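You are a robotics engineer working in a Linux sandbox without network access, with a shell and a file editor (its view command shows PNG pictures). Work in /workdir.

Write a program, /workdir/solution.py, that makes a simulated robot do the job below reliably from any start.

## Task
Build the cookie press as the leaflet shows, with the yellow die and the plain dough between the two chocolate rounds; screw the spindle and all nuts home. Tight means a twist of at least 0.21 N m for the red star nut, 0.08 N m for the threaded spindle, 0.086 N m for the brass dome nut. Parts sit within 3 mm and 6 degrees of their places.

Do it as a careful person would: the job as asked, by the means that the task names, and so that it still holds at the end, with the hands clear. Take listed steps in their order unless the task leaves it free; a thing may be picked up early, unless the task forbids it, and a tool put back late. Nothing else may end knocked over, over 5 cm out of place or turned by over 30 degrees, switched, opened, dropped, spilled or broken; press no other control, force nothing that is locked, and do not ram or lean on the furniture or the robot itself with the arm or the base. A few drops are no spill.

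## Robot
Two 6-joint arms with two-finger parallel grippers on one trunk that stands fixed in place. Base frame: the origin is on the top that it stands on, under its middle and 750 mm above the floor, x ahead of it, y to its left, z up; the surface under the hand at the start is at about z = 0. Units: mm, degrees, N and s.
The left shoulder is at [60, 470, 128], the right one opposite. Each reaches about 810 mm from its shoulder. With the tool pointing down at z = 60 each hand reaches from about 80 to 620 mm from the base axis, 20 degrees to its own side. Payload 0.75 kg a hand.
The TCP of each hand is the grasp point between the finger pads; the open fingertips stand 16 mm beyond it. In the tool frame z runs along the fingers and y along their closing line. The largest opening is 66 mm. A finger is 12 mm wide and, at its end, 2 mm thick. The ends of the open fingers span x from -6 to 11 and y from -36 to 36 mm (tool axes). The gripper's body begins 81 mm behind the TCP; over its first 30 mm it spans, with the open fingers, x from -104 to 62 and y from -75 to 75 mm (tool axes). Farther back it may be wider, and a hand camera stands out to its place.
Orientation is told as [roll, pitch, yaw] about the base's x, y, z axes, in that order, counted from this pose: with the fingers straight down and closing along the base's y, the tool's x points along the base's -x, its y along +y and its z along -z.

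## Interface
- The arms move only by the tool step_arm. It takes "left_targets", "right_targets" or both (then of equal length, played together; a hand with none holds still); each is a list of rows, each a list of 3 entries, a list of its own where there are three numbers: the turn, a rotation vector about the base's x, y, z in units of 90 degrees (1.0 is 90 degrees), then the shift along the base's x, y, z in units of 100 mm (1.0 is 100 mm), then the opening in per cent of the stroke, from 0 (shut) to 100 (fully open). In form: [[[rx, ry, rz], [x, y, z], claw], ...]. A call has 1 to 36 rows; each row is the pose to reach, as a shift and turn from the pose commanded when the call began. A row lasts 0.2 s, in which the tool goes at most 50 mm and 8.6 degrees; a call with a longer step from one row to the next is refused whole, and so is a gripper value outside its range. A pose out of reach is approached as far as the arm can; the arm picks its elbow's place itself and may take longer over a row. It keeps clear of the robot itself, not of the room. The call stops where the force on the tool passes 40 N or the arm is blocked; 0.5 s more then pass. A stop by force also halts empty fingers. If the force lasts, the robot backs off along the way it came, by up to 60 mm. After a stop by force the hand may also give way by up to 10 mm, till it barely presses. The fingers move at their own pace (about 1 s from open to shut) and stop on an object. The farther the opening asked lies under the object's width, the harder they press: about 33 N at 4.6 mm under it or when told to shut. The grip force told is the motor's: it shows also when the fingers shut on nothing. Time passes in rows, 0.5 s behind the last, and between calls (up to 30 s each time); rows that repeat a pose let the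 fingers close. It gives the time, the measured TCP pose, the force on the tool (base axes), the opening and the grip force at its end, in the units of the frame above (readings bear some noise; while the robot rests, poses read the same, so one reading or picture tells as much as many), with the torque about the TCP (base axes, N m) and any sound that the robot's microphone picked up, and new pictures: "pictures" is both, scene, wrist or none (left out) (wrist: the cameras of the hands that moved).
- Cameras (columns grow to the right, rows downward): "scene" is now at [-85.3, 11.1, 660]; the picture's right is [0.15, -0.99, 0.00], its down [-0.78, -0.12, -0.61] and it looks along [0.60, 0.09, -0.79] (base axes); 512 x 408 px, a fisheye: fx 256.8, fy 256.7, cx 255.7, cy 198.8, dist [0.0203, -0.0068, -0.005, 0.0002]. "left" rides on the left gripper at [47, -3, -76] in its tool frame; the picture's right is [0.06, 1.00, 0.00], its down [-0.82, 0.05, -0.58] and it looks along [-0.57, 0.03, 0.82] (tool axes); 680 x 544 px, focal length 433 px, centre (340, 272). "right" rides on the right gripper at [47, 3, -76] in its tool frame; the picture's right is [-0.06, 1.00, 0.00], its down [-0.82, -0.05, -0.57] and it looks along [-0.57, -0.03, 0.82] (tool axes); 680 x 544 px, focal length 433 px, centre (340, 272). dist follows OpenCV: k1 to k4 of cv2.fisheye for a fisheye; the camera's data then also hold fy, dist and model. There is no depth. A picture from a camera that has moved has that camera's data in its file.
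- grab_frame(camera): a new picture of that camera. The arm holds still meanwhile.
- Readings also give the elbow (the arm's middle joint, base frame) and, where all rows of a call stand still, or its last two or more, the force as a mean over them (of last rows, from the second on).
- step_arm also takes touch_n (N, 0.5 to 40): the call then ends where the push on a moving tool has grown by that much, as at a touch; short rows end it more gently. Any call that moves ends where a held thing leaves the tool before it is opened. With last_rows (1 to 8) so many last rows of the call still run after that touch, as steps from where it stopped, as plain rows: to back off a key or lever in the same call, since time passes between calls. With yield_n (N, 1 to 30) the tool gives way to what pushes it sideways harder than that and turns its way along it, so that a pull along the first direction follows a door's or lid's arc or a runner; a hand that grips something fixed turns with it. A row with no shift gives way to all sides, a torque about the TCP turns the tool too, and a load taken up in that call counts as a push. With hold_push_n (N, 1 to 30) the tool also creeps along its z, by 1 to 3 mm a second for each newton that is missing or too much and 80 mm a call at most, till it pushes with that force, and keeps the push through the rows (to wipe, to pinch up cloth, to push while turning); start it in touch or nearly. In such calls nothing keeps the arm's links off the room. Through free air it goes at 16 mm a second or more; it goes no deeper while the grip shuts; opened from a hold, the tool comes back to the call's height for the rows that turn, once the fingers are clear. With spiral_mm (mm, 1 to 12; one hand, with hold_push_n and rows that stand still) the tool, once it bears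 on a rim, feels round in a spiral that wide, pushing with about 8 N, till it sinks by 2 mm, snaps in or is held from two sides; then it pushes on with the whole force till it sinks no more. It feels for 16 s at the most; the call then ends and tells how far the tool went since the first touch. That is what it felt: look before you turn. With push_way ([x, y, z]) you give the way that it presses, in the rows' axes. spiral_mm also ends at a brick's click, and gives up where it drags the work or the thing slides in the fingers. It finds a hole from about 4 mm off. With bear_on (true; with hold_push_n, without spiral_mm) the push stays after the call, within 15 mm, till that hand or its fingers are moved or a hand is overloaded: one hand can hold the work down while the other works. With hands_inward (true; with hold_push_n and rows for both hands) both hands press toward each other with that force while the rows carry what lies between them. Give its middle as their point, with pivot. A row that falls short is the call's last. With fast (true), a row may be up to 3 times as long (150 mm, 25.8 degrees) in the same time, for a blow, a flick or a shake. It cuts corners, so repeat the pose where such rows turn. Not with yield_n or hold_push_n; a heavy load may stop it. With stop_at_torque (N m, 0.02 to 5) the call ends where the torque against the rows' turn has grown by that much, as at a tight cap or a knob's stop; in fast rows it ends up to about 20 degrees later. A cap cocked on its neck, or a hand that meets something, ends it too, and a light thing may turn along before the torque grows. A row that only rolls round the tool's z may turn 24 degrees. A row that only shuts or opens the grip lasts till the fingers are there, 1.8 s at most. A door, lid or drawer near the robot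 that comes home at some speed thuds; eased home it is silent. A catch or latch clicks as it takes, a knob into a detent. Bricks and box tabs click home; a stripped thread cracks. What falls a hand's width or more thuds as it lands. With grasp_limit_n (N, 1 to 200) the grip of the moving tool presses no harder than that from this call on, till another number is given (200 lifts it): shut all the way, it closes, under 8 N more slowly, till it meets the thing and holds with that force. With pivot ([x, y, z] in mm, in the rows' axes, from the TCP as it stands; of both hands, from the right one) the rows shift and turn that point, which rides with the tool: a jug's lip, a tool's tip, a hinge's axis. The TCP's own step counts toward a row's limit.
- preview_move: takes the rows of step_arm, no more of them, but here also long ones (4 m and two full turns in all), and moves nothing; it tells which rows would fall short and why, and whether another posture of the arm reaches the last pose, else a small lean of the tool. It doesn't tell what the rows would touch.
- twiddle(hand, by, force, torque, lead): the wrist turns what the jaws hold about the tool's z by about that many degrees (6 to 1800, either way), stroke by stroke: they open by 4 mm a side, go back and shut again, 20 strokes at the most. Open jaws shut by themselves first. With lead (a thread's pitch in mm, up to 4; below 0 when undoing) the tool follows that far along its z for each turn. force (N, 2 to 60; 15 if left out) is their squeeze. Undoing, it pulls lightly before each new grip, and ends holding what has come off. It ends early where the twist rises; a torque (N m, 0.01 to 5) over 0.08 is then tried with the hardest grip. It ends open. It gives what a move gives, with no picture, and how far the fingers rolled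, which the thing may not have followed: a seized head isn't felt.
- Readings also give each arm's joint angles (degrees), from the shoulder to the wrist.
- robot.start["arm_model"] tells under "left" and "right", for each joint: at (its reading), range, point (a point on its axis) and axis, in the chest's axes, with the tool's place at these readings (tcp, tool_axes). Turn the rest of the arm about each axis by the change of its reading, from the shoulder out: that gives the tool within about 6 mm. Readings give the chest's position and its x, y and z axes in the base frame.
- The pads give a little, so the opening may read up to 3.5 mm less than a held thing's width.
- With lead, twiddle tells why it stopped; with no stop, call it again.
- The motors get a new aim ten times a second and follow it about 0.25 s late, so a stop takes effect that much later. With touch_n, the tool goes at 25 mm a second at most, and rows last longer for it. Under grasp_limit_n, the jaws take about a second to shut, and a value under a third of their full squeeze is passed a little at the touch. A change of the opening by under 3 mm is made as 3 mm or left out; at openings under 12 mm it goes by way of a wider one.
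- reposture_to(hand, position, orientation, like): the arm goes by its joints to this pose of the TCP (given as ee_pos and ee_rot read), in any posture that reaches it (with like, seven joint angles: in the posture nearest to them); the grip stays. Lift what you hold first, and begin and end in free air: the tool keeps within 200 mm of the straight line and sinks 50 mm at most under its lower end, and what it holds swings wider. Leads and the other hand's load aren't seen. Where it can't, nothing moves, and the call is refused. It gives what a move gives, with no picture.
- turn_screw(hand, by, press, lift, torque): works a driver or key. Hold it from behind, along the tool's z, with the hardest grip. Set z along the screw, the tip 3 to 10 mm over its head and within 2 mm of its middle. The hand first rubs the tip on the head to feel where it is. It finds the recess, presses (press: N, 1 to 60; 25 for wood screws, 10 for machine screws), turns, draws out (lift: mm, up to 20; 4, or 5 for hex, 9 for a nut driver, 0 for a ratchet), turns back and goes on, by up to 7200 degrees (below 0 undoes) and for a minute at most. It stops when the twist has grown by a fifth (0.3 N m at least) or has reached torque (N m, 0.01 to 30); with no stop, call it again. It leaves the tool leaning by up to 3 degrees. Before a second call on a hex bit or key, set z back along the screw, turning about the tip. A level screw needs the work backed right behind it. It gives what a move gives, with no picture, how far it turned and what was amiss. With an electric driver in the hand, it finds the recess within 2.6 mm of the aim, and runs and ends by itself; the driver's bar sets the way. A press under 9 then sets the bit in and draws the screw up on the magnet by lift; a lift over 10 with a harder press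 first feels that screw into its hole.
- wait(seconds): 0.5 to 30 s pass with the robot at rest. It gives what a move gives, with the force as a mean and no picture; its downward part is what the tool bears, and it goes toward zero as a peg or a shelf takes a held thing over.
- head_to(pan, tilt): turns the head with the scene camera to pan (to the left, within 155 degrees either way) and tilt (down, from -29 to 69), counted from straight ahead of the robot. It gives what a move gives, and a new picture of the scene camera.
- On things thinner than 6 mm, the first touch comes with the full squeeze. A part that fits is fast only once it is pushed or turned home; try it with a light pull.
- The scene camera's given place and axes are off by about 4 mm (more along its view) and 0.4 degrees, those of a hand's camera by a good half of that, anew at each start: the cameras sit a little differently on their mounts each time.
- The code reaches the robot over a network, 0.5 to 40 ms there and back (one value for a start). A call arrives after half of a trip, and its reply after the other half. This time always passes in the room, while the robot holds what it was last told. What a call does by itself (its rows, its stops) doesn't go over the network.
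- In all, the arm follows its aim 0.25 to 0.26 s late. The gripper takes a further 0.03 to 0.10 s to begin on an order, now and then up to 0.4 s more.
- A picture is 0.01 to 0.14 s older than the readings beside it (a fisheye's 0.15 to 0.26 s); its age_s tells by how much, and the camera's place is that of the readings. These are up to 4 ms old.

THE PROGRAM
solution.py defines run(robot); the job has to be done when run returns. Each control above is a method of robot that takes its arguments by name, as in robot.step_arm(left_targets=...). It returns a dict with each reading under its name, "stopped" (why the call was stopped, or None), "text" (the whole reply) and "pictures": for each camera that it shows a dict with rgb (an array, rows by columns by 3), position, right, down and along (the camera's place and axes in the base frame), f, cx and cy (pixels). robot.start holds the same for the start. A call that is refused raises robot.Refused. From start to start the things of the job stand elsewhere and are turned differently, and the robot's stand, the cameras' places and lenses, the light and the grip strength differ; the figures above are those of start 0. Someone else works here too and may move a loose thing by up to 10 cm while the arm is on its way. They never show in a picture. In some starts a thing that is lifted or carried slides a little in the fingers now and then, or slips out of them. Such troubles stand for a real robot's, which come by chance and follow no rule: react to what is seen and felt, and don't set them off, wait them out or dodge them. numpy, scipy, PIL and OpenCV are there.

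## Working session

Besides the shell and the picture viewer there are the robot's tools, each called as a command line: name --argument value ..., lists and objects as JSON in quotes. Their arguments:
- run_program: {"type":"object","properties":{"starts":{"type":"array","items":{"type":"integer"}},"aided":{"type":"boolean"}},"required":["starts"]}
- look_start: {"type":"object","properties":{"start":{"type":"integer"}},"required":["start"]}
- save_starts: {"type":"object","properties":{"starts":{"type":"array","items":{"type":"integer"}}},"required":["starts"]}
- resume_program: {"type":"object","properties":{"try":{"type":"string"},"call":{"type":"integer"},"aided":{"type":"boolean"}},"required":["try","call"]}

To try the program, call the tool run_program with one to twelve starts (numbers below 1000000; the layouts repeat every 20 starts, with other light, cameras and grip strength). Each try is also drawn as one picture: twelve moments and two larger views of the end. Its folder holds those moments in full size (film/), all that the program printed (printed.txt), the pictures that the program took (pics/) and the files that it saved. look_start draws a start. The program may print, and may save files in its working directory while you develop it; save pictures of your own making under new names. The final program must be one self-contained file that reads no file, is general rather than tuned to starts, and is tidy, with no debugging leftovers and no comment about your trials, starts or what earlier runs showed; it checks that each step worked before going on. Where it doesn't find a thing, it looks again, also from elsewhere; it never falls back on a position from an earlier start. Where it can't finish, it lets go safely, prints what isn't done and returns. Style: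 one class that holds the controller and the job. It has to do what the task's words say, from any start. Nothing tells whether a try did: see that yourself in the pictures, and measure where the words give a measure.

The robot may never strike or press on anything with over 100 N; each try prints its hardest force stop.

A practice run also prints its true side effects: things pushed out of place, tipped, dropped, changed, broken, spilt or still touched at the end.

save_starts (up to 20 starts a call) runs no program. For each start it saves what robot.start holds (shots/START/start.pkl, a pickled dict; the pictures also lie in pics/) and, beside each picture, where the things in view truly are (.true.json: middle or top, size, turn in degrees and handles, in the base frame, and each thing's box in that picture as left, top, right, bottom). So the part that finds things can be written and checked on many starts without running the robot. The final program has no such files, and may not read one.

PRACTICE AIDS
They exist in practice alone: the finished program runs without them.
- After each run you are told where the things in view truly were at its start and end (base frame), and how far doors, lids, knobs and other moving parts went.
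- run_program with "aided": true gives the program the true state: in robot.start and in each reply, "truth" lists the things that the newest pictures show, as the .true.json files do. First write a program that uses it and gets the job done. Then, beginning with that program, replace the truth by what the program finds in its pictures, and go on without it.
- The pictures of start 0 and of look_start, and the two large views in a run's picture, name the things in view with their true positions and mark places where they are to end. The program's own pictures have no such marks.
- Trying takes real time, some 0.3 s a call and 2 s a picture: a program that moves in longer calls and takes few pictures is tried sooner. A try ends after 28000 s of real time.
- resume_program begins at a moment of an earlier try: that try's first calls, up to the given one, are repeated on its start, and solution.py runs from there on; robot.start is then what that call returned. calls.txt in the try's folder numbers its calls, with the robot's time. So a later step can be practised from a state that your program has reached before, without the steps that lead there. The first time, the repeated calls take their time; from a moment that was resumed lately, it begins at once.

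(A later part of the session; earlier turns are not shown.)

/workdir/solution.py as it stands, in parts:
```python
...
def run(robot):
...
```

```bash
cd /workdir; ls runs/003_start0 runs/003_start0/*/; cut -c1-600 runs/003_start0/printed.txt; cat runs/003_start0/calls.txt | cut -c1-300
```

```text
runs/003_start0:
calls.txt
film
film.png
log.pkl
pics
printed.txt
solution.py

runs/003_start0/film/:
00_0s.png
01_0s.png
02_5s.png
03_5s.png
04_10s.png
05_10s.png
06_16s.png
07_16s.png
08_21s.png
09_21s.png
10_22s.png
11_22s.png

runs/003_start0/pics/:
000_left.json
000_left.png
000_right.json
000_right.png
000_scene.json
000_scene.png
002_right.json
002_right.png
003_right.json
003_right.png
004_right.json
004_right.png
005_right.json
005_right.png
006_right.json
006_right.png
008_right.json
008_right.png
010_right.json
010_right.png
012_right.json
012_right.png
013_right.json
013_right.png
014_right.json
014_right.png
015_left.json
015_left.png
017_left.json
017_left.png
018_left.json
018_left.png
019_left.json
019_left.png
021_left.json
021_left.png
022_left.json
022_left.png
['Refused', '__class__', '__copy__', '__deepcopy__', '__delattr__', '__dict__', '__dir__', '__doc__', '__eq__', '__firstlineno__', '__format__', '__ge__', '__getattr__', '__getattribute__', '__getstate__', '__gt__', '__hash__', '__init__', '__init_subclass__', '__le__', '__lt__', '__module__', '__ne__', '__new__', '__reduce__', '__reduce_ex__', '__repr__', '__setattr__', '__sizeof__', '__static_attributes__', '__str__', '__subclasshook__', '__weakref__', '_answer', '_n', 'start']
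[{'name': 'cookie press base', 'centre': [383.0, 96.0, 101.0], 'size': [180.0, 115.0, 202.0], 'yaw': -152.0, 'tilt': 0, 'foot_top_z': [0.0, 202.0]}, {'name': 'drip dish', 'centre': [311.0, -70.0, 18.0], 'size': [58.0, 58.0, 16.0], 'yaw': -90.0, 'tilt': 0, 'foot_top_z': [10.0, 26.0]}, {'name': 'cradle plate', 'centre': [307.0, 380.0, 15.0], 'size': [158.0, 58.0, 10.0], 'yaw': 87.0, 'tilt': 0, 'foot_top_z': [10.0, 20.0]}, {'name': 'brass die cup', 'centre': [389.0, -71.0, 25.0], 'size': [56.0, 56.0, 30.0], 'yaw': -90.0, 'tilt': 0, 'foot_top_z': [10.0, 40.0]}, {'name': 'yellow flower die', 'centr
right cmd [400 -41 300] [-1.1  0.8  0.5] got [353.2, -41.6, 232.6] [-1.0, 0.8, 0.4] F [-3.4, -3.7, -0.2] q [55.6, 47.3, 0.0, 13.8, 0.1, 120.2, 55.2] w 66.0 None 0.9
right cmd [500 -40 230] [ 0. -5.  0.] got [394.2, -44.9, 203.0] [-0.7, -1.4, 0.1] F [-1.8, -3.9, 1.1] q [52.4, 50.9, 0.0, 13.2, -1.7, 115.7, 51.6] w 66.0 None 1.8
right cmd [560 -40 300] [ 0. -5.  0.] got [394.3, -44.8, 203.1] [-0.7, -1.4, 0.1] F [-2.6, -2.3, 1.3] q [52.4, 50.9, 0.0, 13.1, -1.7, 115.7, 51.5] w 66.0 None 2.6
right cmd [500  60 230] [ 0. -5.  0.] got [364.9, -5.8, 172.5] [-0.8, -1.5, 0.9] F [-2.3, -2.4, 1.3] q [57.3, 54.2, 0.0, 12.8, -1.8, 112.8, 55.7] w 66.0 None 3.5
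right cmd [560  60 300] [ 0. -5.  0.] got [365.0, -5.8, 172.9] [-0.7, -1.6, 0.9] F [-1.8, -2.0, 0.8] q [57.3, 54.3, 0.0, 12.7, -1.8, 112.8, 55.7] w 66.0 None 4.2
right cmd [500 160 230] [ 0. -5.  0.] got [359.6, 2.9, 161.5] [-0.8, -1.7, 0.2] F [-0.8, -4.4, 3.0] q [58.3, 55.5, 0.0, 12.5, -2.0, 111.8, 57.3] w 65.8 None 5.1
right cmd [560 160 300] [ 0. -5.  0.] got [359.7, 3.1, 161.6] [-0.8, -1.7, 0.1] F [-0.8, -3.1, 1.6] q [58.3, 55.5, 0.0, 12.4, -1.9, 111.8, 57.5] w 66.0 None 5.8
time_s: 5.8
left_ee_pos: [392.3, 359.3, 267.4]
left_ee_rot: [0.4, 1.2, -0.1]
left_ft_force: [1.3, -0.7, -0.1]
left_ft_torque: [-0.01, 0.03, -0.02]
left_gripper_width: 66.0
left_finger_force: 0.0
left_joint angles: [18.4, -0.4, 0.0, 83.1, 0.0, 98.7, 18.3]
left_elbow: [114.1, 452.0, 427.8]
right_ee_pos: [359.7, 3.1, 161.6]
right_ee_rot: [-0.8, -1.7, 0.1]
right_ft_force: [-0.8, -3.1, 1.6]
right_ft_torque: [-0.03, 0.0, 0.06]
right_gripper_width: 66.0
right_finger_force: 0.2
right_joint angles: [58.3, 55.5, 0.0, 12.4, -1.9, 111.8, 57.5]
right_elbow: [208.1, -231.0, 249.1]
right hand out of reach, approached as far as the arm can: row 1 (row 1: the arm is stretched; short by 28.0 mm and 0.0 degrees)
right joints allow a turn about the tool's z of: [110.0, -230.0]
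chest position: [-0.1, -0.1, 127.9]
chest axes: [[1.0, 0.0, 0.0], [0.0, 1.0, 0.0], [0.0, 0.0, 1.0]]
head pan, tilt: [8.5, 52.3]
dict_keys(['stopped', 'text', 'time_s', 'left_ee_pos', 'left_ee_rot', 'left_ft_force', 'left_ft_torque', 'left_gripper_width', 'left_finger_force', 'left_joint angles', 'left_elbow', 'right_ee_pos', 'right_ee_rot', 'right_ft_force', 'right_ft_torque', 'right_gripper_width', 'right_finger_force', 'right_joint angles', 'right_elbow', 'right hand out of reach, approached as far as the arm can', "right joints allow a turn about the tool's z of", 'chest position', 'chest axes', 'head pan, tilt', 'truth', 'pictures'])
[{'name': 'cookie press base', 'centre': [383.0, 96.0, 101.0], 'size': [180.0, 115.0, 202.0], 'yaw': -152.0, 'tilt': 0, 'foot_top_z': [0.0, 202.0]}, {'name': 'drip dish', 'centre': [311.0, -70.0, 18.0], 'size': [58.0, 58.0, 16.0], 'yaw': -90.0, 'tilt': 0, 'foot_top_z': [10.0, 26.0]}, {'name': 'cradle plate', 'centre': [307.0, 380.0, 15.0], 'size': [158.0, 58.0, 10.0], 'yaw': 87.0, 'tilt': 0, 'foot_top_z': [10.0, 20.0]}, {'name': 'brass die cup', 'centre': [389.0, -71.0, 25.0], 'size': [56.0, 56.0, 30.0], 'yaw': -90.0, 'tilt': 0, 'foot_top_z': [10.0, 40.0]}, {'name': 'yellow flower die', 'centr
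right cmd [ 400 -100  300] [0. 0. 0.] got [200.6, -252.8, 168.7] [0.1, 2.8, 0.2] F [3.1, 5.1, 2.3] q [55.3, -16.7, 0.0, 119.1, 2.4, 79.1, 54.6] w 66.0 None 8.4
right cmd [ 380 -150  120] [0. 0. 0.] got [185.3, -297.2, 16.7] [0.7, 2.4, 0.4] F [-0.2, -0.3, 6.0] q [51.9, -9.4, 0.0, 145.8, 3.3, 44.6, 49.0] w 66.0 stopped in row 7 (right hand): the force on the tool passed its limit at 101 N (the readings are from after the stop); the commanded pose is now the measured one 10.1
right cmd [ 450 -200  140] [0. 0. 0.] got [249.5, -345.9, 34.4] [0.8, 3.0, 0.4] F [-4.6, -1.5, -2.1] q [31.3, -9.2, 0.0, 141.0, 2.8, 50.4, 29.0] w 66.0 None 11.7
right cmd [ 330 -200  100] [0. 0. 0.] got [188.7, -344.5, 17.0] [1.2, 1.4, 0.8] F [8.8, 1.1, 5.8] q [42.2, -16.4, 0.0, 152.5, 2.7, 44.3, 39.4] w 66.0 None 12.8
right cmd [ 330 -100  100] [0. 0. 0.] got [189.2, -342.3, 17.3] [-0.1, 1.6, -0.3] F [0.7, 2.2, 0.9] q [43.6, -15.3, 0.0, 151.4, 1.5, 45.2, 42.7] w 66.0 stopped in row 3 (right hand): the force on the tool passed its limit at 48 N (the readings are from after the stop); the commanded pose is now the measured one 13.8
left cmd [430 480 160] [0. 0. 0.] got [428.4, 480.8, 163.3] [-0.2, -0.7, 0.3] F [1.1, -0.8, 3.3] q [-1.8, 2.6, 0.0, 99.4, 0.3, 77.4, -1.6] w 66.0 None 15.7
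left cmd [430 300 150] [0. 0. 0.] got [424.7, 303.6, 148.1] [0.1, 0.3, -0.2] F [-6.2, 3.9, -2.0] q [24.5, 9.7, 0.0, 92.9, 0.0, 77.7, 24.3] w 66.0 None 17.7
left cmd [350 300 100] [0. 0. 0.] got [350.6, 302.5, 96.5] [0.3, 0.3, 0.0] F [5.8, -2.5, 0.5] q [30.0, 1.4, 0.0, 114.3, -0.1, 64.8, 29.9] w 66.0 None 19.2
left cmd [350 400 100] [0. 0. 0.] got [349.3, 399.4, 100.4] [0.0, 0.2, 0.0] F [6.8, -1.8, 0.4] q [13.7, -5.7, 0.0, 121.9, 0.0, 64.1, 13.6] w 66.0 None 20.8
left cmd [380 510  80] [0. 0. 0.] got [376.2, 507.1, 77.0] [-0.4, 0.4, -0.1] F [-6.2, -1.8, -0.8] q [-6.9, 0.2, 0.0, 120.0, 0.3, 60.2, -7.2] w 66.0 None 22.3
time_s: 22.3
left_ee_pos: [376.2, 507.1, 77.0]
left_ee_rot: [-0.4, 0.4, -0.1]
left_ft_force: [-6.2, -1.8, -0.8]
left_mean force: [-5.4, -1.04, -0.46]
left_ft_torque: [0.04, 0.07, 0.04]
left_gripper_width: 66.0
left_finger_force: 0.0
left_joint angles: [-6.9, 0.2, 0.0, 120.0, 0.3, 60.2, -7.2]
left_elbow: [120.0, 476.8, 428.0]
right_ee_pos: [189.2, -341.9, 17.2]
right_ee_rot: [0.1, 1.6, -0.4]
right_ft_force: [0.5, 0.7, 0.2]
right_mean force: [0.86, 1.07, -0.16]
right_ft_torque: [-0.06, 0.01, 0.01]
right_gripper_width: 62.6
right_finger_force: 0.1
right_joint angles: [43.6, -15.3, 0.0, 151.5, 1.7, 45.0, 42.7]
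right_elbow: [44.1, -484.9, 433.1]
left joints allow a turn about the tool's z of: [160.0, -180.0]
chest position: [-0.1, -0.1, 127.9]
chest axes: [[1.0, 0.0, 0.0], [0.0, 1.0, 0.0], [0.0, 0.0, 1.0]]
head pan, tilt: [8.5, 52.3]
stops so far: 2, the hardest at 101 N
[{'name': 'cookie press base', 'centre': [383.0, 96.0, 101.0], 'size': [180.0, 115.0, 202.0], 'yaw': -152.0, 'tilt': 0, 'foot_top_z': [0.0, 202.0]}, {'name': 'drip dish', 'centre': [311.0, -70.0, 18.0], 'size': [58.0, 58.0, 16.0], 'yaw': -90.0, 'tilt': 0, 'foot_top_z': [10.0, 26.0]}, {'name': 'cradle plate', 'centre': [307.0, 380.0, 15.0], 'size': [158.0, 58.0, 10.0], 'yaw': 87.0, 'tilt': 0, 'foot_top_z': [10.0, 20.0]}, {'name': 'brass die cup', 'centre': [389.0, -71.0, 25.0], 'size': [56.0, 56.0, 30.0], 'yaw': -90.0, 'tilt': 0, 'foot_top_z': [10.0, 40.0]}, {'name': 'yellow flower die', 'centr
dict_keys(['stopped', 'text', 'taken', 'truth', 'pictures']) taken
1 0.9 s step_arm
2 1.8 s step_arm
3 2.6 s step_arm
4 3.5 s step_arm
5 4.2 s step_arm
6 5.1 s step_arm
7 5.8 s step_arm
8 8.4 s step_arm
9 10.1 s step_arm
10 11.7 s step_arm
11 12.8 s step_arm
12 13.8 s step_arm
13 15.7 s step_arm
14 17.7 s step_arm
15 19.2 s step_arm
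16 20.8 s step_arm
17 22.3 s step_arm
18 22.4 s grab_frame
```

View /workdir/runs/003_start0/film.png

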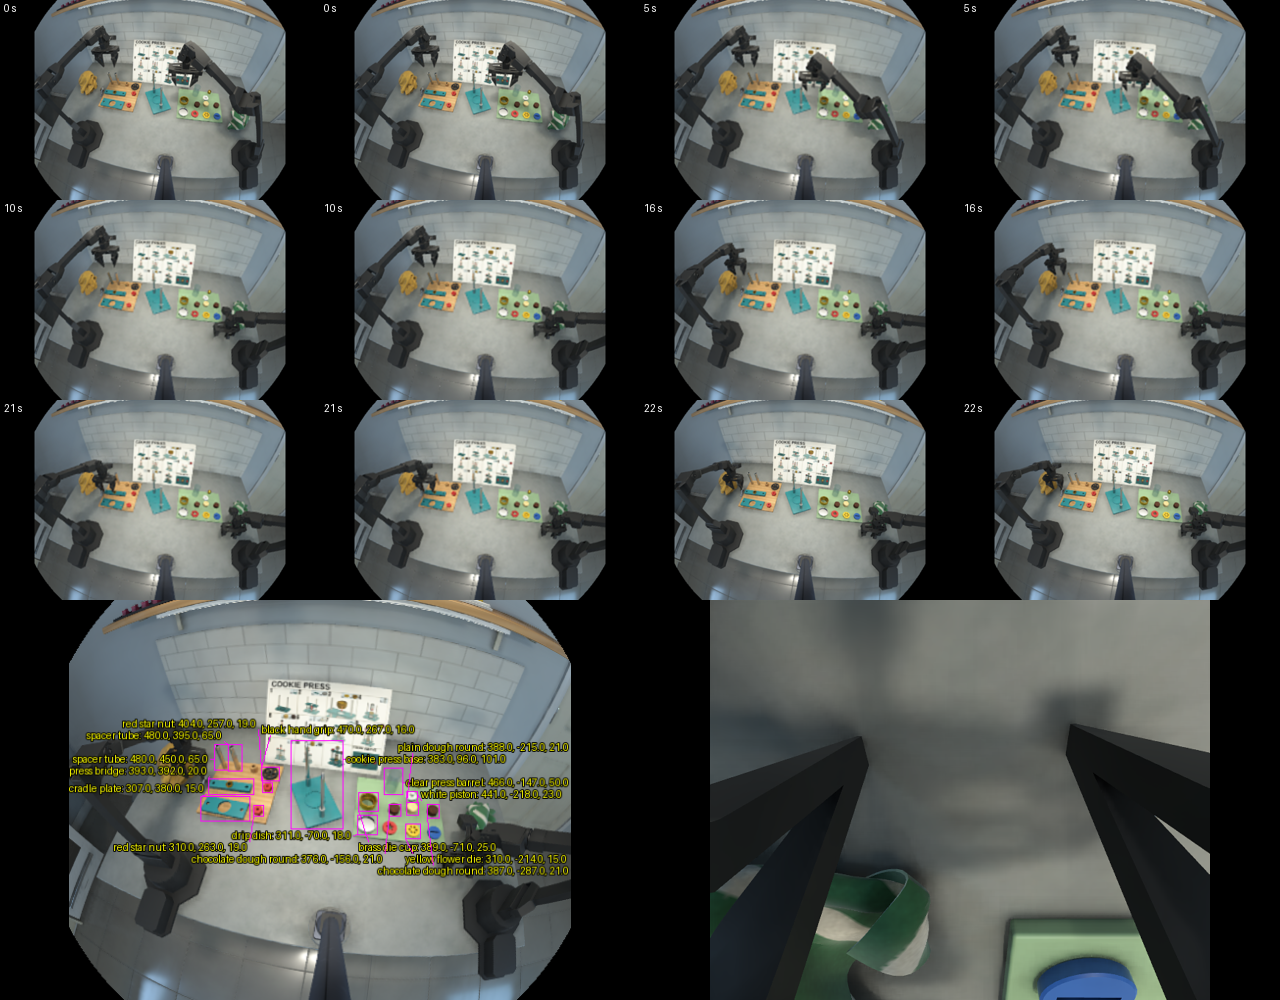

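```bash
cd /workdir; cat > mont.py <<'EOF'
import sys,cv2,numpy as np
def mont(ims,out,cols=3,scale=1.0,labels=None):
    H=max(i.shape[0] for i in ims);W=max(i.shape[1] for i in ims)
    o=[]
    for k,i in enumerate(ims):
        if i.ndim==2: i=cv2.cvtColor(i,cv2.COLOR_GRAY2BGR)
        c=np.zeros((H,W,3),np.uint8);c[:i.shape[0],:i.shape[1]]=i
        if scale!=1: c=cv2.resize(c,None,fx=scale,fy=scale,interpolation=cv2.INTER_AREA if scale<1 else cv2.INTER_CUBIC)
        if labels: cv2.putText(c,str(labels[k]),(4,16),0,0.5,(0,0,0),3);cv2.putText(c,str(labels[k]),(4,16),0,0.5,(0,255,255),1)
        o.append(c)
    cols=min(cols,len(o))
    while len(o)%cols:o.append(o[0]*0)
    cv2.imwrite(out,np.vstack([np.hstack(o[i:i+cols]) for i in range(0,len(o),cols)]))
if __name__=='__main__':
    out,cols,scale=sys.argv[1],int(sys.argv[2]),float(sys.argv[3])
    fs=sys.argv[4:]
    mont([cv2.imread(f) for f in fs],out,cols,scale,[f.split('/')[-1][:-4] for f in fs])
EOF
P=runs/003_start0/pics; python3 mont.py v/a.png 3 1 $P/003_right.png $P/015_left.png $P/017_left.png $P/018_left.png $P/019_left.png $P/021_left.png
```

```text
(no output)
```

View /workdir/v/a.png

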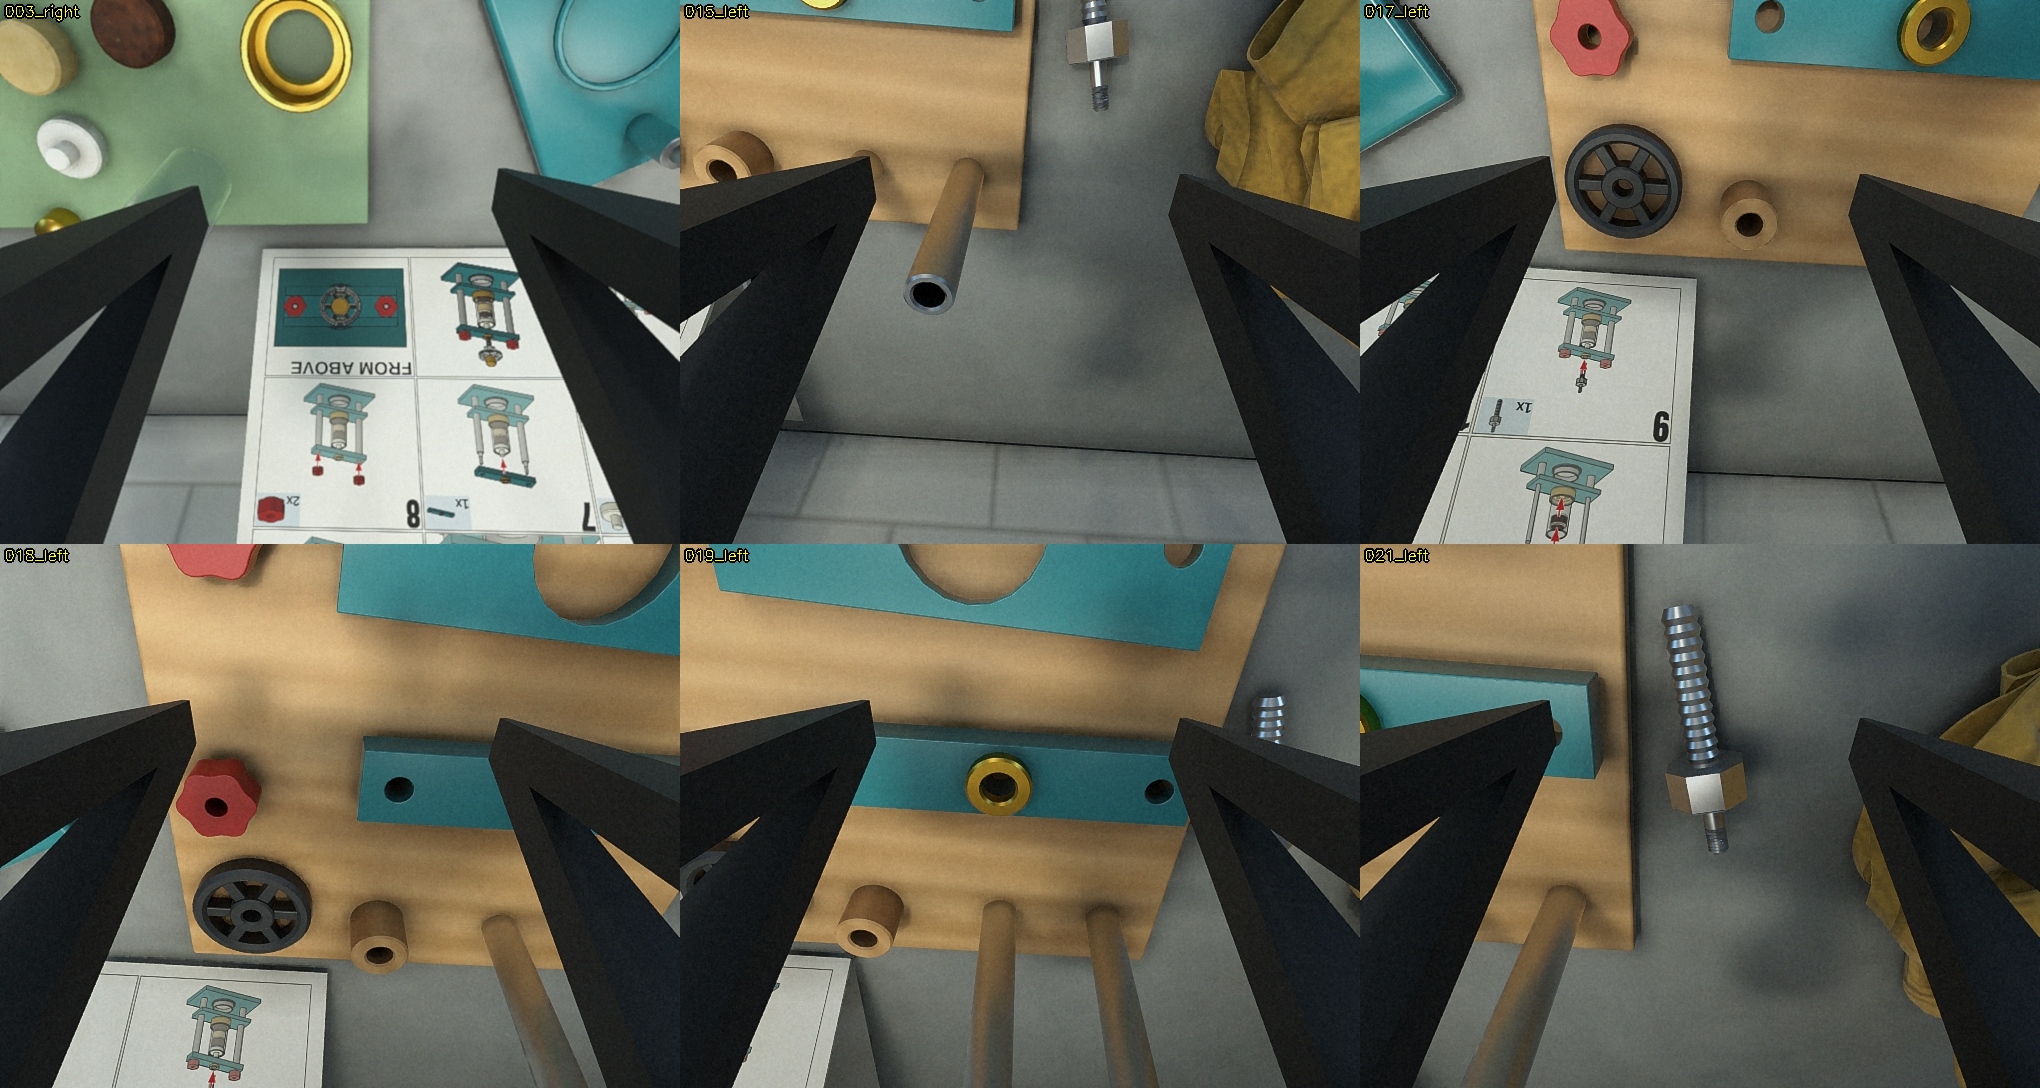

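```bash
cd /workdir; cat > exp/kin.py <<'EOF'
import numpy as np, cv2, pickle
from scipy.spatial.transform import Rotation as Rot
R0=np.diag([-1.,1,-1])
def Rx(a): a=np.radians(a);c,s=np.cos(a),np.sin(a);return np.array([[1,0,0],[0,c,-s],[0,s,c]])
def Ry(a): a=np.radians(a);c,s=np.cos(a),np.sin(a);return np.array([[c,0,s],[0,1,0],[-s,0,c]])
def Rz(a): a=np.radians(a);c,s=np.cos(a),np.sin(a);return np.array([[c,-s,0],[s,c,0],[0,0,1]])
def rpy(r,p,y): return Rz(y)@Ry(p)@Rx(r)@R0
SG={'left':-1,'right':1}
RT=np.array([[0,0,1.],[0,1,0],[-1,0,0]])
LT=199.7
def sh(h): return np.array([60,-470.*SG[h],128])
def fk(h,q):
    s=SG[h];q1,q2,_,q4,q5,q6,q7=q
    R=Rz(s*q1)@Ry(q2);p=sh(h)+R@[59.55,0,300]
    R=R@Ry(q4-90);p=p+R@[300,0,0]
    R=R@Rx(s*q5)@Ry(q6)@Rx(s*q7);p=p+R@[LT,0,0]
    return p,R@RT
def ik(h,p,R,near=None):
    s=SG[h];w=np.array(p)-R[:,2]*LT-sh(h)
    a=np.degrees(np.arctan2(w[1],w[0]));r=np.hypot(w[0],w[1]);d=np.linalg.norm(w)
    L1=np.hypot(59.55,300);L2=300;off=np.degrees(np.arctan2(59.55,300))
    c=(d*d-L1*L1-L2*L2)/(2*L1*L2)
    if abs(c)>1: return None
    b=np.arccos(c);q4=np.degrees(b)+off
    q2=np.degrees(np.arctan2(r,w[2])-np.arctan2(L2*np.sin(b),L1+L2*np.cos(b)))-off
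    M=(Rz(a)@Ry(q2+q4-90)).T@R@RT.T
    out=[]
    for sg in(1,-1):
        q6=sg*np.degrees(np.arccos(np.clip(M[0,0],-1,1)))
        q5=np.degrees(np.arctan2(sg*M[1,0],-sg*M[2,0]));q7=np.degrees(np.arctan2(sg*M[0,1],sg*M[0,2]))
        out.append(np.array([s*a,q2,0,q4,s*q5,q6,s*q7]))
    if near is None: return out[0]
    return min(out,key=lambda q:np.abs(q-near).sum())
LO=np.array([-172,-100,-1,22,-172,-102,-172]);HI=np.array([172,68,1,172,172,123,172])
def ok(q): return q is not None and np.all(q>LO) and np.all(q<HI)
EOF
cat > exp/base.py <<'EOF'
class B:
    def __init__(s,robot):
        s.r=robot; s.last=robot.start; s.log=[dict(s.last,cmd=None)]
        s.p={h:np.array(s.last[h+'_ee_pos'],float) for h in('left','right')}
        s.R={h:rpy(*s.last[h+'_ee_rot']) for h in('left','right')}
        s.c={h:100. for h in('left','right')}
    def rows(s,h,p,R,c=None,v=40,w=8):
        c=s.c[h] if c is None else c
        d=np.array(p,float)-s.p[h]; rv=Rot.from_matrix(R@s.R[h].T).as_rotvec(degrees=True)
        n=int(max(1,np.ceil(np.linalg.norm(d)/v),np.ceil(np.linalg.norm(rv)/w)))
        q=np.array(s.last[h+'_joint angles'])
        for k in range(1,n+1):
            q2=ik(h,s.p[h]+d*k/n,Rot.from_rotvec(rv*k/n,degrees=True).as_matrix()@s.R[h],q)
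            if not ok(q2) or np.abs(q2-q).max()>40:
                print('UNREACHABLE',h,p,k,n,q2); return None
            q=q2
        return [[list(rv*k/n/90),list(d*k/n/100),c] for k in range(1,n+1)]
    def go(s,h,p=None,R=None,c=None,v=40,w=8,hold=0,**k):
        p=s.p[h] if p is None else p
        R=s.R[h] if R is None else R
        rows=s.rows(h,p,R,c,v,w)
        if rows is None: return None
        rows+=[rows[-1]]*hold
        s.last=s.r.step_arm(**{h+'_targets':rows},**k)
        s.p[h]=np.array(p,float); s.R[h]=R; s.c[h]=rows[-1][2]
        L=s.last
        print(h,'cmd',np.round(p,1),np.round(Rot.from_matrix(R@R0).as_euler('xyz',degrees=True),1),'got',L[h+'_ee_pos'],L[h+'_ee_rot'],'F',L[h+'_ft_force'],'q',L[h+'_joint angles'],'w',L[h+'_gripper_width'],L[h+'_finger_force'],L['stopped'],L['time_s'])
        s.extra(L)
        s.log.append(dict(L,cmd=(h,s.p[h].copy(),R.copy())))
        if L['stopped']: s.sync(h)
        return L
    def extra(s,L):
        for k,v in L.items():
            if not any(k.startswith(x) for x in('left_','right_','chest','head','time_s','text','stop','pictures','truth','left joints allow','right joints allow')): print('   ##',k,':',v)
    def sync(s,h):
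        s.p[h]=np.array(s.last[h+'_ee_pos'],float);s.R[h]=rpy(*s.last[h+'_ee_rot'])
    def save(s): pickle.dump(s.log,open('log.pkl','wb'))
EOF
cat > exp/dry.py <<'EOF'
import sys,pickle,numpy as np
sys.path.insert(0,'/workdir');sys.path.insert(0,'/workdir/exp')
import solution as S
from kin import *
class Fake:
    def __init__(s,n):
        s.start=pickle.load(open(f'/workdir/shots/{n}/start.pkl','rb'));s.L=dict(s.start)
    def step_arm(s,**k):
        L=dict(s.L)
        for h in('left','right'):
            if h+'_targets' in k:
                r=k[h+'_targets'][-1]; assert len(k[h+'_targets'])<=36
                p=np.array(L[h+'_ee_pos'])+100*np.array(r[1]);R=Rot.from_rotvec(90*np.array(r[0]),degrees=True).as_matrix()@rpy(*L[h+'_ee_rot'])
                L[h+'_ee_pos']=p.round(1).tolist();L[h+'_ee_rot']=Rot.from_matrix(R@R0).as_euler('xyz',degrees=True).round(1).tolist()
                L[h+'_joint angles']=ik(h,p,R,np.array(L[h+'_joint angles'])).round(0).tolist()
        s.L=L;return L
    def __getattr__(s,n): return lambda **k:s.L
import os;os.chdir('/tmp')
S.run(Fake(int(sys.argv[1])))
EOF
python3 -c "
import sys;sys.path.insert(0,'exp')
from kin import *
for s in range(20):
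    d=pickle.load(open(f'shots/{s}/start.pkl','rb'))
    for h in('left','right'):
        q=d['arm_model'][h]['at'];p,R=fk(h,q);c=d['pictures'][h]
        Rc=np.array([c['right'],c['down'],c['along']]).T
        print(s,h,(p-d[h+'_ee_pos']).round(1),Rot.from_matrix(R@rpy(*d[h+'_ee_rot']).T).as_rotvec(degrees=True).round(2),np.abs(ik(h,p,R)-q).max().round(3),c['f'],c['cx'],c['cy'],(R.T@(c['position']-d[h+'_ee_pos'])).round(1),Rot.from_matrix(R.T@Rc).as_rotvec(degrees=True).round(2),d['chest position'],d[h+'_ee_pos'], c.get('dist'))
    print('    ',d['pictures']['scene']['position'],d['pictures']['scene']['f'],d['head pan, tilt'])
"
```

```text
0 left [-0.3 -0.  -0.1] [ 0.    0.05 -0.05] 0.0 433.4 340.0 272.0 [ 47.6  -3.6 -75.9] [-28.19 -26.44  83.61] [-0.1, -0.1, 127.9] [392.4, 359.3, 267.7] None
0 right [-0.  -0.1  0.1] [ 0.    0.08 -0.01] 0.0 433.4 340.0 272.0 [ 47.    2.  -75.4] [-26.96 -28.54  90.26] [-0.1, -0.1, 127.9] [349.5, -41.4, 220.6] None
     [-85.3  11.1 660. ] 256.8 [8.5, 52.3]
1 left [-0.  -0.2 -0.1] [-0.02 -0.   -0.03] 0.0 433.4 340.0 272.0 [ 47.8  -2.1 -76.1] [-28.12 -26.62  83.49] [-0.1, 0.0, 128.0] [307.5, 175.3, 247.6] None
1 right [-0.2 -0.2  0.1] [0.05 0.06 0.04] 0.0 433.4 340.0 272.0 [ 48.1   3.  -75.2] [-26.89 -28.73  90.19] [-0.1, 0.0, 128.0] [313.9, -160.2, 246.0] None
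     [-95.2  -2.2 648. ] 256.8 [-2.0, 62.1]
2 left [ 0. -0. -0.] [ 0.02  0.02 -0.05] 0.0 433.4 340.0 272.0 [ 47.9  -2.2 -76.3] [-28.14 -26.44  83.61] [-0.1, -0.1, 128.1] [318.1, 153.4, 223.0] None
2 right [-0.1 -0.2  0.1] [0.03 0.04 0.03] 0.0 433.4 340.0 272.0 [ 48.    3.  -75.2] [-26.91 -28.54  90.26] [-0.1, -0.1, 128.1] [331.1, -119.3, 222.3] None
     [-104.    -6.6  641. ] 256.8 [-6.7, 68.8]
3 left [-0.1  0.  -0.1] [ 0.05  0.03 -0.07] 0.0 433.4 340.0 272.0 [ 48.   -2.8 -75.8] [-28.11 -26.58  83.64] [-0.1, -0.2, 127.8] [305.6, 178.9, 248.1] None
3 right [-0.  -0.2 -0.2] [0.03 0.02 0.04] 0.0 433.4 340.0 272.0 [ 47.8   2.4 -75.3] [-26.88 -28.68  90.3 ] [-0.1, -0.2, 127.8] [341.9, -79.6, 222.0] None
     [-83.5   9.  662.2] 256.8 [6.7, 50.7]
4 left [-0.1  0.1 -0. ] [-0.03  0.03 -0.05] 0.0 433.4 340.0 272.0 [ 48.1  -3.4 -75.9] [-28.17 -26.52  83.6 ] [0.1, 0.1, 128.1] [328.9, 323.1, 268.4] None
4 right [-0.3 -0.1  0.2] [-0.03  0.02 -0.02] 0.0 433.4 340.0 272.0 [ 47.8   2.1 -75.4] [-26.92 -28.62  90.27] [0.1, 0.1, 128.1] [286.2, -24.6, 221.0] None
     [-93.6  38.2 661.5] 256.8 [29.9, 51.2]
5 left [ 0.1 -0.2  0.1] [-0.03 -0.   -0.05] 0.0 433.4 340.0 272.0 [ 48.1  -3.1 -76.1] [-28.13 -26.47  83.63] [-0.1, -0.1, 127.9] [280.3, 217.0, 303.2] None
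5 right [-0.2 -0.2 -0.1] [-0.01  0.09 -0.02] 0.0 433.4 340.0 272.0 [ 47.9   2.5 -75.2] [-26.91 -28.57  90.28] [-0.1, -0.1, 127.9] [286.9, -18.2, 221.0] None
     [-109.4   42.2  649.1] 256.8 [39.8, 61.2]
6 left [ 0.  -0.1  0. ] [-0.03  0.02 -0.11] 0.0 433.4 340.0 272.0 [ 46.1  -3.6 -76.1] [-28.07 -26.58  83.57] [0.2, 0.2, 128.1] [324.5, 138.4, 222.2] None
6 right [-0.3 -0.1 -0.2] [-0.05  0.03 -0.01] 0.0 433.4 340.0 272.0 [ 46.5   2.7 -75.2] [-26.87 -28.69  90.22] [0.2, 0.2, 128.1] [313.5, -163.1, 244.7] None
     [-104.8   18.4  642.5] 256.8 [18.5, 67.3]
7 left [-0.1 -0.2 -0.1] [-0.04  0.08 -0.07] 0.0 433.4 340.0 272.0 [ 46.3  -3.2 -76.1] [-28.12 -26.51  83.58] [0.0, 0.1, 128.2] [363.1, 314.8, 290.9] None
7 right [-0.1  0.   0.1] [-0.    0.03  0.04] 0.0 433.4 340.0 272.0 [ 46.4   3.  -75.2] [-26.86 -28.58  90.23] [0.0, 0.1, 128.2] [339.3, -92.2, 221.8] None
     [-91.9  22.7 655.3] 256.8 [18.5, 56.0]
8 left [-0.2 -0.4 -0.1] [ 0.02  0.06 -0.03] 0.0 433.4 340.0 272.0 [ 46.4  -3.6 -76. ] [-28.06 -26.45  83.41] [0.0, -0.0, 128.0] [342.6, 84.5, 221.6] None
8 right [-0.4 -0.1  0. ] [-0.02  0.03 -0.02] 0.0 433.4 340.0 272.0 [ 46.5   2.9 -75.2] [-26.86 -28.58  90.08] [0.0, -0.0, 128.0] [289.5, -203.9, 300.4] None
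     [-80.   21.6 671.5] 256.8 [15.2, 44.1]
9 left [ 0.1 -0.3  0.1] [ 0.05  0.04 -0.06] 0.0 433.4 340.0 272.0 [ 47.4  -3.9 -76.3] [-28.09 -26.44  83.6 ] [-0.0, 0.0, 128.0] [315.4, 158.8, 222.6] None
9 right [-0.1 -0.3 -0.1] [-0.01  0.05 -0.02] 0.0 433.4 340.0 272.0 [ 47.    1.8 -75.1] [-26.89 -28.58  90.26] [-0.0, 0.0, 128.0] [333.0, -112.5, 222.4] None
     [-107.3   19.8  641. ] 256.8 [20.6, 68.8]
10 left [-0.2 -0.1 -0.1] [-0.05  0.03 -0.02] 0.0 433.4 340.0 272.0 [ 47.7  -1.9 -76. ] [-28.15 -26.48  83.64] [0.1, 0.1, 128.0] [290.5, 202.9, 282.2] None
10 right [ 0.1 -0.   0.1] [-0.01  0.05  0.06] 0.0 433.4 340.0 272.0 [ 47.8   3.3 -75.1] [-26.91 -28.59  90.3 ] [0.1, 0.1, 128.0] [348.1, -46.2, 220.8] None
     [-94.   -5.7 649.5] 256.8 [-4.9, 60.9]
11 left [-0.1 -0.   0. ] [ 0.04  0.01 -0.04] 0.0 433.4 340.0 272.0 [ 46.4  -3.5 -76. ] [-27.94 -26.42  83.58] [0.0, 0.1, 127.9] [335.1, 111.3, 242.7] None
11 right [-0.3 -0.  -0. ] [0.01 0.05 0.07] 0.0 433.4 340.0 272.0 [ 46.7   2.7 -75.4] [-26.73 -28.55  90.24] [0.0, 0.1, 127.9] [325.5, -135.6, 243.3] None
     [-73.1   9.8 680.8] 256.8 [6.4, 37.8]
12 left [-0.  -0.3  0. ] [ 0.04  0.03 -0.08] 0.0 433.4 340.0 272.0 [ 46.8  -2.1 -76. ] [-28.1  -26.52  83.53] [0.0, 0.0, 127.9] [380.1, 309.5, 248.6] None
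12 right [-0.2 -0.1  0. ] [-0.01  0.09  0.06] 0.0 433.4 340.0 272.0 [ 46.9   3.5 -75.3] [-26.87 -28.62  90.2 ] [0.0, 0.0, 127.9] [335.7, -103.5, 221.4] None
     [-93.1  -9.2 650.8] 256.8 [-7.8, 59.7]
13 left [-0.2  0.1 -0.1] [ 0.01  0.08 -0.01] 0.0 433.4 340.0 272.0 [ 47.8  -2.2 -75.8] [-28.09 -26.49  83.58] [-0.0, -0.0, 127.9] [314.3, 276.4, 275.7] None
13 right [-0.1  0.   0. ] [0.01 0.03 0.1 ] 0.0 433.4 340.0 272.0 [ 47.8   3.  -75.4] [-26.85 -28.6   90.27] [-0.0, -0.0, 127.9] [349.7, -38.3, 220.0] None
     [-103.1   16.8  642.9] 256.8 [16.4, 66.6]
14 left [-0.1  0.1  0.1] [ 0.02  0.06 -0.09] 0.0 433.4 340.0 272.0 [ 48.1  -2.4 -76.3] [-28.17 -26.53  83.52] [-0.1, -0.1, 128.0] [270.5, 101.6, 279.7] None
14 right [-0.1 -0.   0.1] [0.05 0.08 0.06] 0.0 433.4 340.0 272.0 [ 48.    2.7 -75.3] [-26.94 -28.61  90.2 ] [-0.1, -0.1, 128.0] [327.5, -128.6, 221.9] None
     [-81.1  18.2 668. ] 256.8 [13.0, 46.5]
15 left [ 0.1 -0.1 -0. ] [-0.04  0.04 -0.04] 0.0 433.4 340.0 272.0 [ 47.6  -2.9 -76. ] [-28.13 -26.5   83.6 ] [-0.1, -0.0, 128.0] [366.8, 347.0, 224.3] None
15 right [-0.1 -0.2 -0.1] [-0.02  0.04  0.05] 0.0 433.4 340.0 272.0 [ 47.7   2.4 -75.1] [-26.92 -28.59  90.28] [-0.1, -0.0, 128.0] [345.3, -65.2, 221.1] None
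     [-97.    9.6 647.1] 256.8 [8.7, 62.9]
16 left [ 0.2 -0.1  0.1] [-0.01  0.09 -0.02] 0.0 433.4 340.0 272.0 [ 46.1  -2.4 -76.2] [-28.1  -26.45  83.66] [-0.1, 0.1, 128.0] [383.1, 312.8, 261.2] None
16 right [-0.1 -0.3  0.1] [-0.03  0.04  0.06] 0.0 433.4 340.0 272.0 [ 46.5   3.4 -75.5] [-26.87 -28.55  90.32] [-0.1, 0.1, 128.0] [350.1, -31.8, 220.6] None
     [-104.5   -9.8  641.1] 256.8 [-10.0, 68.8]
17 left [-0.1  0.   0. ] [-0.04  0.05  0.01] 0.0 433.4 340.0 272.0 [ 47.9  -3.4 -76.4] [-28.07 -26.43  83.6 ] [-0.1, 0.0, 127.9] [355.3, 220.6, 223.1] None
17 right [-0.  -0.1  0.1] [0.03 0.06 0.05] 0.0 433.4 340.0 272.0 [ 47.4   1.9 -75.4] [-26.84 -28.51  90.28] [-0.1, 0.0, 127.9] [327.5, -128.1, 222.3] None
     [-79.7  -9.6 667.7] 256.8 [-6.8, 46.7]
18 left [-0.   0.   0.1] [ 0.04  0.01 -0.06] 0.0 433.4 340.0 272.0 [ 47.2  -2.  -76.2] [-28.16 -26.54  83.44] [-0.0, 0.1, 128.2] [313.6, 162.8, 222.9] None
18 right [ 0.1 -0.  -0.1] [-0.02  0.04 -0.01] 0.0 433.4 340.0 272.0 [ 47.1   3.6 -75.2] [-26.96 -28.67  90.1 ] [-0.0, 0.1, 128.2] [335.4, -105.0, 221.8] None
     [-89.5  29.9 661.4] 256.8 [23.0, 51.3]
19 left [-0.3 -0.  -0.1] [-0.05  0.06 -0.05] 0.0 433.4 340.0 272.0 [ 47.   -2.3 -75.9] [-28.14 -26.5   83.57] [0.0, -0.0, 128.0] [369.7, 193.8, 221.5] None
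19 right [-0.   0.   0.1] [0.04 0.01 0.07] 0.0 433.4 340.0 272.0 [ 47.    3.4 -75.4] [-26.92 -28.61  90.21] [0.0, -0.0, 128.0] [323.9, -138.2, 221.3] None
     [-82.3  28.1 671.1] 256.8 [19.9, 44.4]
```

```bash
cd /workdir; cat exp/kin.py exp/base.py > solution.py; cat >> solution.py <<'EOF'
def run(robot):
    b=B(robot)
    P=dict(pictures='wrist',hold=2)
    b.go('right',[300,-250,220],rpy(0,0,0),**P)
    b.go('left',[420,340,290],rpy(0,-20,-10),**P)
    for p,o in (([490,190,290],(0,-25,-10)),([510,90,275],(0,-30,-25)),([500,20,270],(0,-35,-35)),([540,200,250],(0,-25,-15)),([550,210,160],(0,-25,-15)),([540,200,260],(0,-25,-15)),([420,340,290],(0,-20,-10))):
        b.go('left',p,rpy(*o),**P)
    for p,o in (([400,400,200],(0,0,0)),([400,400,200],(0,0,-40)),([400,400,200],(0,0,-80)),([400,400,200],(0,0,-120)),([400,400,200],(0,0,-40)),([400,400,200],(0,0,40)),([400,400,200],(0,0,90)),([400,400,200],(0,0,0)),
        ([300,400,200],(0,20,0)),([300,300,160],(0,0,0)),([300,300,100],(0,-20,-20)),([250,250,100],(0,0,-45)),([250,250,250],(0,0,-45)),([200,100,250],(0,0,0)),([200,0,240],(0,0,-45)),([200,0,150],(0,0,-45)),([200,0,100],(0,-20,-45)),([200,0,150],(0,0,30)),([200,150,200],(0,0,45)),([250,400,200],(20,0,0)),([250,400,200],(-20,0,0)),([250,400,250],(0,0,0))):
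        b.go('left',p,rpy(*o),**P)
    for p,o in (([450,-150,220],(0,-20,20)),([530,-60,230],(0,-30,20)),([530,-60,160],(0,-30,20)),([450,-150,220],(0,-20,20)),([380,-200,180],(0,0,0)),([380,-200,180],(0,0,40)),([380,-200,180],(0,0,80)),([380,-200,180],(0,0,130)),([380,-200,180],(0,0,40)),([380,-200,180],(0,0,-40)),([380,-200,180],(0,0,-90)),([380,-200,180],(0,0,0)),
        ([300,-200,160],(0,20,0)),([300,-200,100],(0,0,0)),([300,-200,70],(0,-20,20)),([380,-220,80],(0,0,30)),([440,-270,80],(0,0,0)),([440,-270,120],(0,0,0)),([370,-110,110],(0,-20,40)),([300,-80,80],(0,-20,50)),([250,-250,100],(0,0,45)),([250,-250,250],(0,0,45)),([200,-100,250],(0,0,0)),([200,0,240],(0,0,45)),([200,0,150],(0,0,45)),([200,0,100],(0,-20,45)),([200,0,150],(0,0,-30)),([200,-150,200],(0,0,-45)),([250,-300,200],(20,0,0)),([250,-300,200],(-20,0,0)),([250,-300,250],(0,0,0))):
        b.go('right',p,rpy(*o),**P)
    # each hand seen by the other
    b.go('left',[180,130,120],rpy(0,0,0))
    b.go('right',[180,-100,200],rpy(0,-50,90),**P)
    for y in (-45,-90,-135,-180):
        b.go('left',[180,130,120],rpy(0,0,y))
        b.go('right',**P)
    b.go('left',c=0,**P)
    b.go('right',**P)
    for c in (75,50,25,0): b.go('right',c=c,**P)
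    b.save()
EOF
python3 exp/dry.py 0 | cut -c1-170 | grep -n UNREACH
```

```text
(no output)
```

run_program --starts '[0]'

```text
start 0: the program ran to its end; ended at 148 s after 78 calls; force stops 0; side effects: none; picture: runs/004_start0/film.png
truly, at the start (base frame, mm): cookie press base middle [383.0, 96.0, 101.0], turned -152.0 degrees; drip dish middle [311.0, -70.0, 18.0], turned -90.0 degrees; cradle plate middle [307.0, 380.0, 15.0], turned 87.0 degrees; brass die cup middle [389.0, -71.0, 25.0], turned -90.0 degrees; yellow flower die middle [310.0, -214.0, 15.0], turned -90.0 degrees; clear press barrel middle [466.0, -147.0, 50.0], turned -128.0 degrees; chocolate dough round middle [376.0, -156.0, 21.0], turned -68.0 degrees; plain dough round middle [388.0, -215.0, 21.0], turned -90.0 degrees; chocolate dough round middle [387.0, -287.0, 21.0], turned -90.0 degrees; white piston middle [441.0, -218.0, 23.0], turned 93.0 degrees; spacer tube middle [480.0, 450.0, 65.0], turned -90.0 degrees; spacer tube middle [480.0, 395.0, 65.0], turned -90.0 degrees; press bridge middle [393.0, 392.0, 20.0], turned -90.0 degrees; black hand grip middle [470.0, 267.0, 16.0], turned -90.0 degrees; red star nut middle [310.0, 263.0, 19.0], turned -90.0 degrees; red star nut middle [404.0, 257.0, 19.0], turned -146.0 degrees
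truly, at the end (base frame, mm): cookie press base middle [383.0, 96.0, 101.0], turned -152.0 degrees; drip dish middle [311.0, -70.0, 18.0], turned -90.0 degrees; cradle plate middle [307.0, 380.0, 15.0], turned 87.0 degrees; brass die cup middle [389.0, -71.0, 25.0], turned -90.0 degrees; clear press barrel middle [466.0, -147.0, 50.0], turned -128.0 degrees; chocolate dough round middle [376.0, -156.0, 21.0], turned -68.0 degrees; plain dough round middle [388.0, -215.0, 21.0], turned -90.0 degrees; white piston middle [441.0, -218.0, 23.0], turned 93.0 degrees; spacer tube middle [480.0, 450.0, 65.0], turned -90.0 degrees; spacer tube middle [480.0, 395.0, 65.0], turned -90.0 degrees; press bridge middle [393.0, 392.0, 20.0], turned -90.0 degrees; black hand grip middle [470.0, 267.0, 16.0], turned -90.0 degrees; red star nut middle [310.0, 263.0, 19.0], turned -90.0 degrees; red star nut middle [404.0, 257.0, 19.0], turned -146.0 degrees; threaded spindle middle [398.0, 506.0, 12.0], turned 124.0 degrees; red star die middle [310.0, -142.0, 15.0], turned -90.0 degrees
d [180 130 120] [  0.   0. -45.] got [178.5, 131.4, 118.8] [0.1, 0.0, -44.7] F [0.5, -2.6, 1.2] q [70.7, 3.5, 0.0, 107.0, -0.1, 69.5, 26.1] w 66.0 0.1 None 129.6
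right cmd [ 180. -100.  200.] [  0. -50.  90.] got [179.7, -100.7, 208.5] [1.6, -50.5, 89.8] F [-0.1, -0.9, 3.1] q [60.0, -17.8, 0.0, 126.6, 46.0, 34.4, -60.8] w 66.0 0.1 None 130.7
left cmd [180 130 120] [  0.   0. -90.] got [177.2, 132.2, 119.0] [-0.8, 0.1, -89.8] F [-1.6, 0.2, -0.1] q [70.5, 3.5, 0.0, 107.0, 0.7, 69.8, -19.7] w 66.0 0.1 None 132.5
right cmd [ 180. -100.  200.] [  0. -50.  90.] got [179.5, -100.6, 207.9] [1.6, -50.4, 89.7] F [-0.2, -0.7, 1.8] q [60.0, -17.8, 0.0, 126.6, 46.0, 34.4, -60.8] w 66.0 0.1 None 133.6
left cmd [180 130 120] [   0.    0. -135.] got [176.5, 134.1, 120.0] [-1.5, -0.6, -135.1] F [-2.1, 3.9, -1.0] q [70.2, 3.6, 0.0, 106.8, 1.1, 70.8, -65.3] w 66.0 0.2 None 135.3
right cmd [ 180. -100.  200.] [  0. -50.  90.] got [179.4, -100.7, 207.4] [1.6, -50.4, 89.7] F [-0.4, 0.5, 2.7] q [60.0, -17.8, 0.0, 126.7, 46.0, 34.4, -60.8] w 66.0 0.1 None 136.5
left cmd [180 130 120] [   0.    0. -180.] got [178.0, 134.5, 120.5] [-1.5, -1.4, -179.8] F [-1.9, 3.9, -0.9] q [70.2, 4.0, 0.0, 106.1, 0.8, 71.8, -109.9] w 66.0 0.0 None 138.2
right cmd [ 180. -100.  200.] [  0. -50.  90.] got [179.8, -101.0, 206.9] [1.7, -50.3, 89.7] F [-0.3, -0.8, 2.8] q [60.0, -17.8, 0.0, 126.7, 46.0, 34.4, -60.9] w 66.0 0.0 None 139.4
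left cmd [180. 130. 120.] [   0.    0. -180.] got [178.5, 133.8, 120.9] [-1.5, -1.3, -179.9] F [0.7, 1.8, 0.4] q [70.2, 4.1, 0.0, 105.9, 0.7, 71.9, -110.1] w 0.0 23.1 None 141.3
right cmd [ 180. -100.  200.] [  0. -50.  90.] got [179.5, -101.1, 206.6] [1.7, -50.3, 89.6] F [-0.8, -0.2, 2.2] q [60.0, -17.8, 0.0, 126.8, 46.0, 34.4, -60.9] w 66.0 0.0 None 142.5
right cmd [ 180. -100.  200.] [  0. -50.  90.] got [179.7, -101.4, 206.3] [1.5, -50.2, 89.9] F [-0.5, -1.0, 0.0] q [60.0, -17.8, 0.0, 126.8, 45.8, 34.4, -60.9] w 50.0 0.1 None 143.8
right cmd [ 180. -100.  200.] [  0. -50.  90.] got [180.0, -101.5, 206.0] [1.4, -50.1, 89.8] F [-0.8, 0.4, 0.7] q [60.0, -17.8, 0.0, 126.8, 45.7, 34.3, -60.7] w 33.0 0.1 None 145.2
right cmd [ 180. -100.  200.] [  0. -50.  90.] got [179.8, -102.0, 205.5] [1.4, -49.9, 89.9] F [-0.3, -2.2, 0.0] q [60.0, -17.8, 0.0, 126.8, 45.4, 34.4, -60.6] w 16.0 0.1 None 146.5
right cmd [ 180. -100.  200.] [  0. -50.  90.] got [178.7, -101.3, 206.1] [2.1, -50.2, 89.6] F [-2.3, -1.5, 1.5] q [60.0, -17.7, 0.0, 126.8, 46.2, 34.6, -61.0] w 0.0 25.6 None 147.9
```

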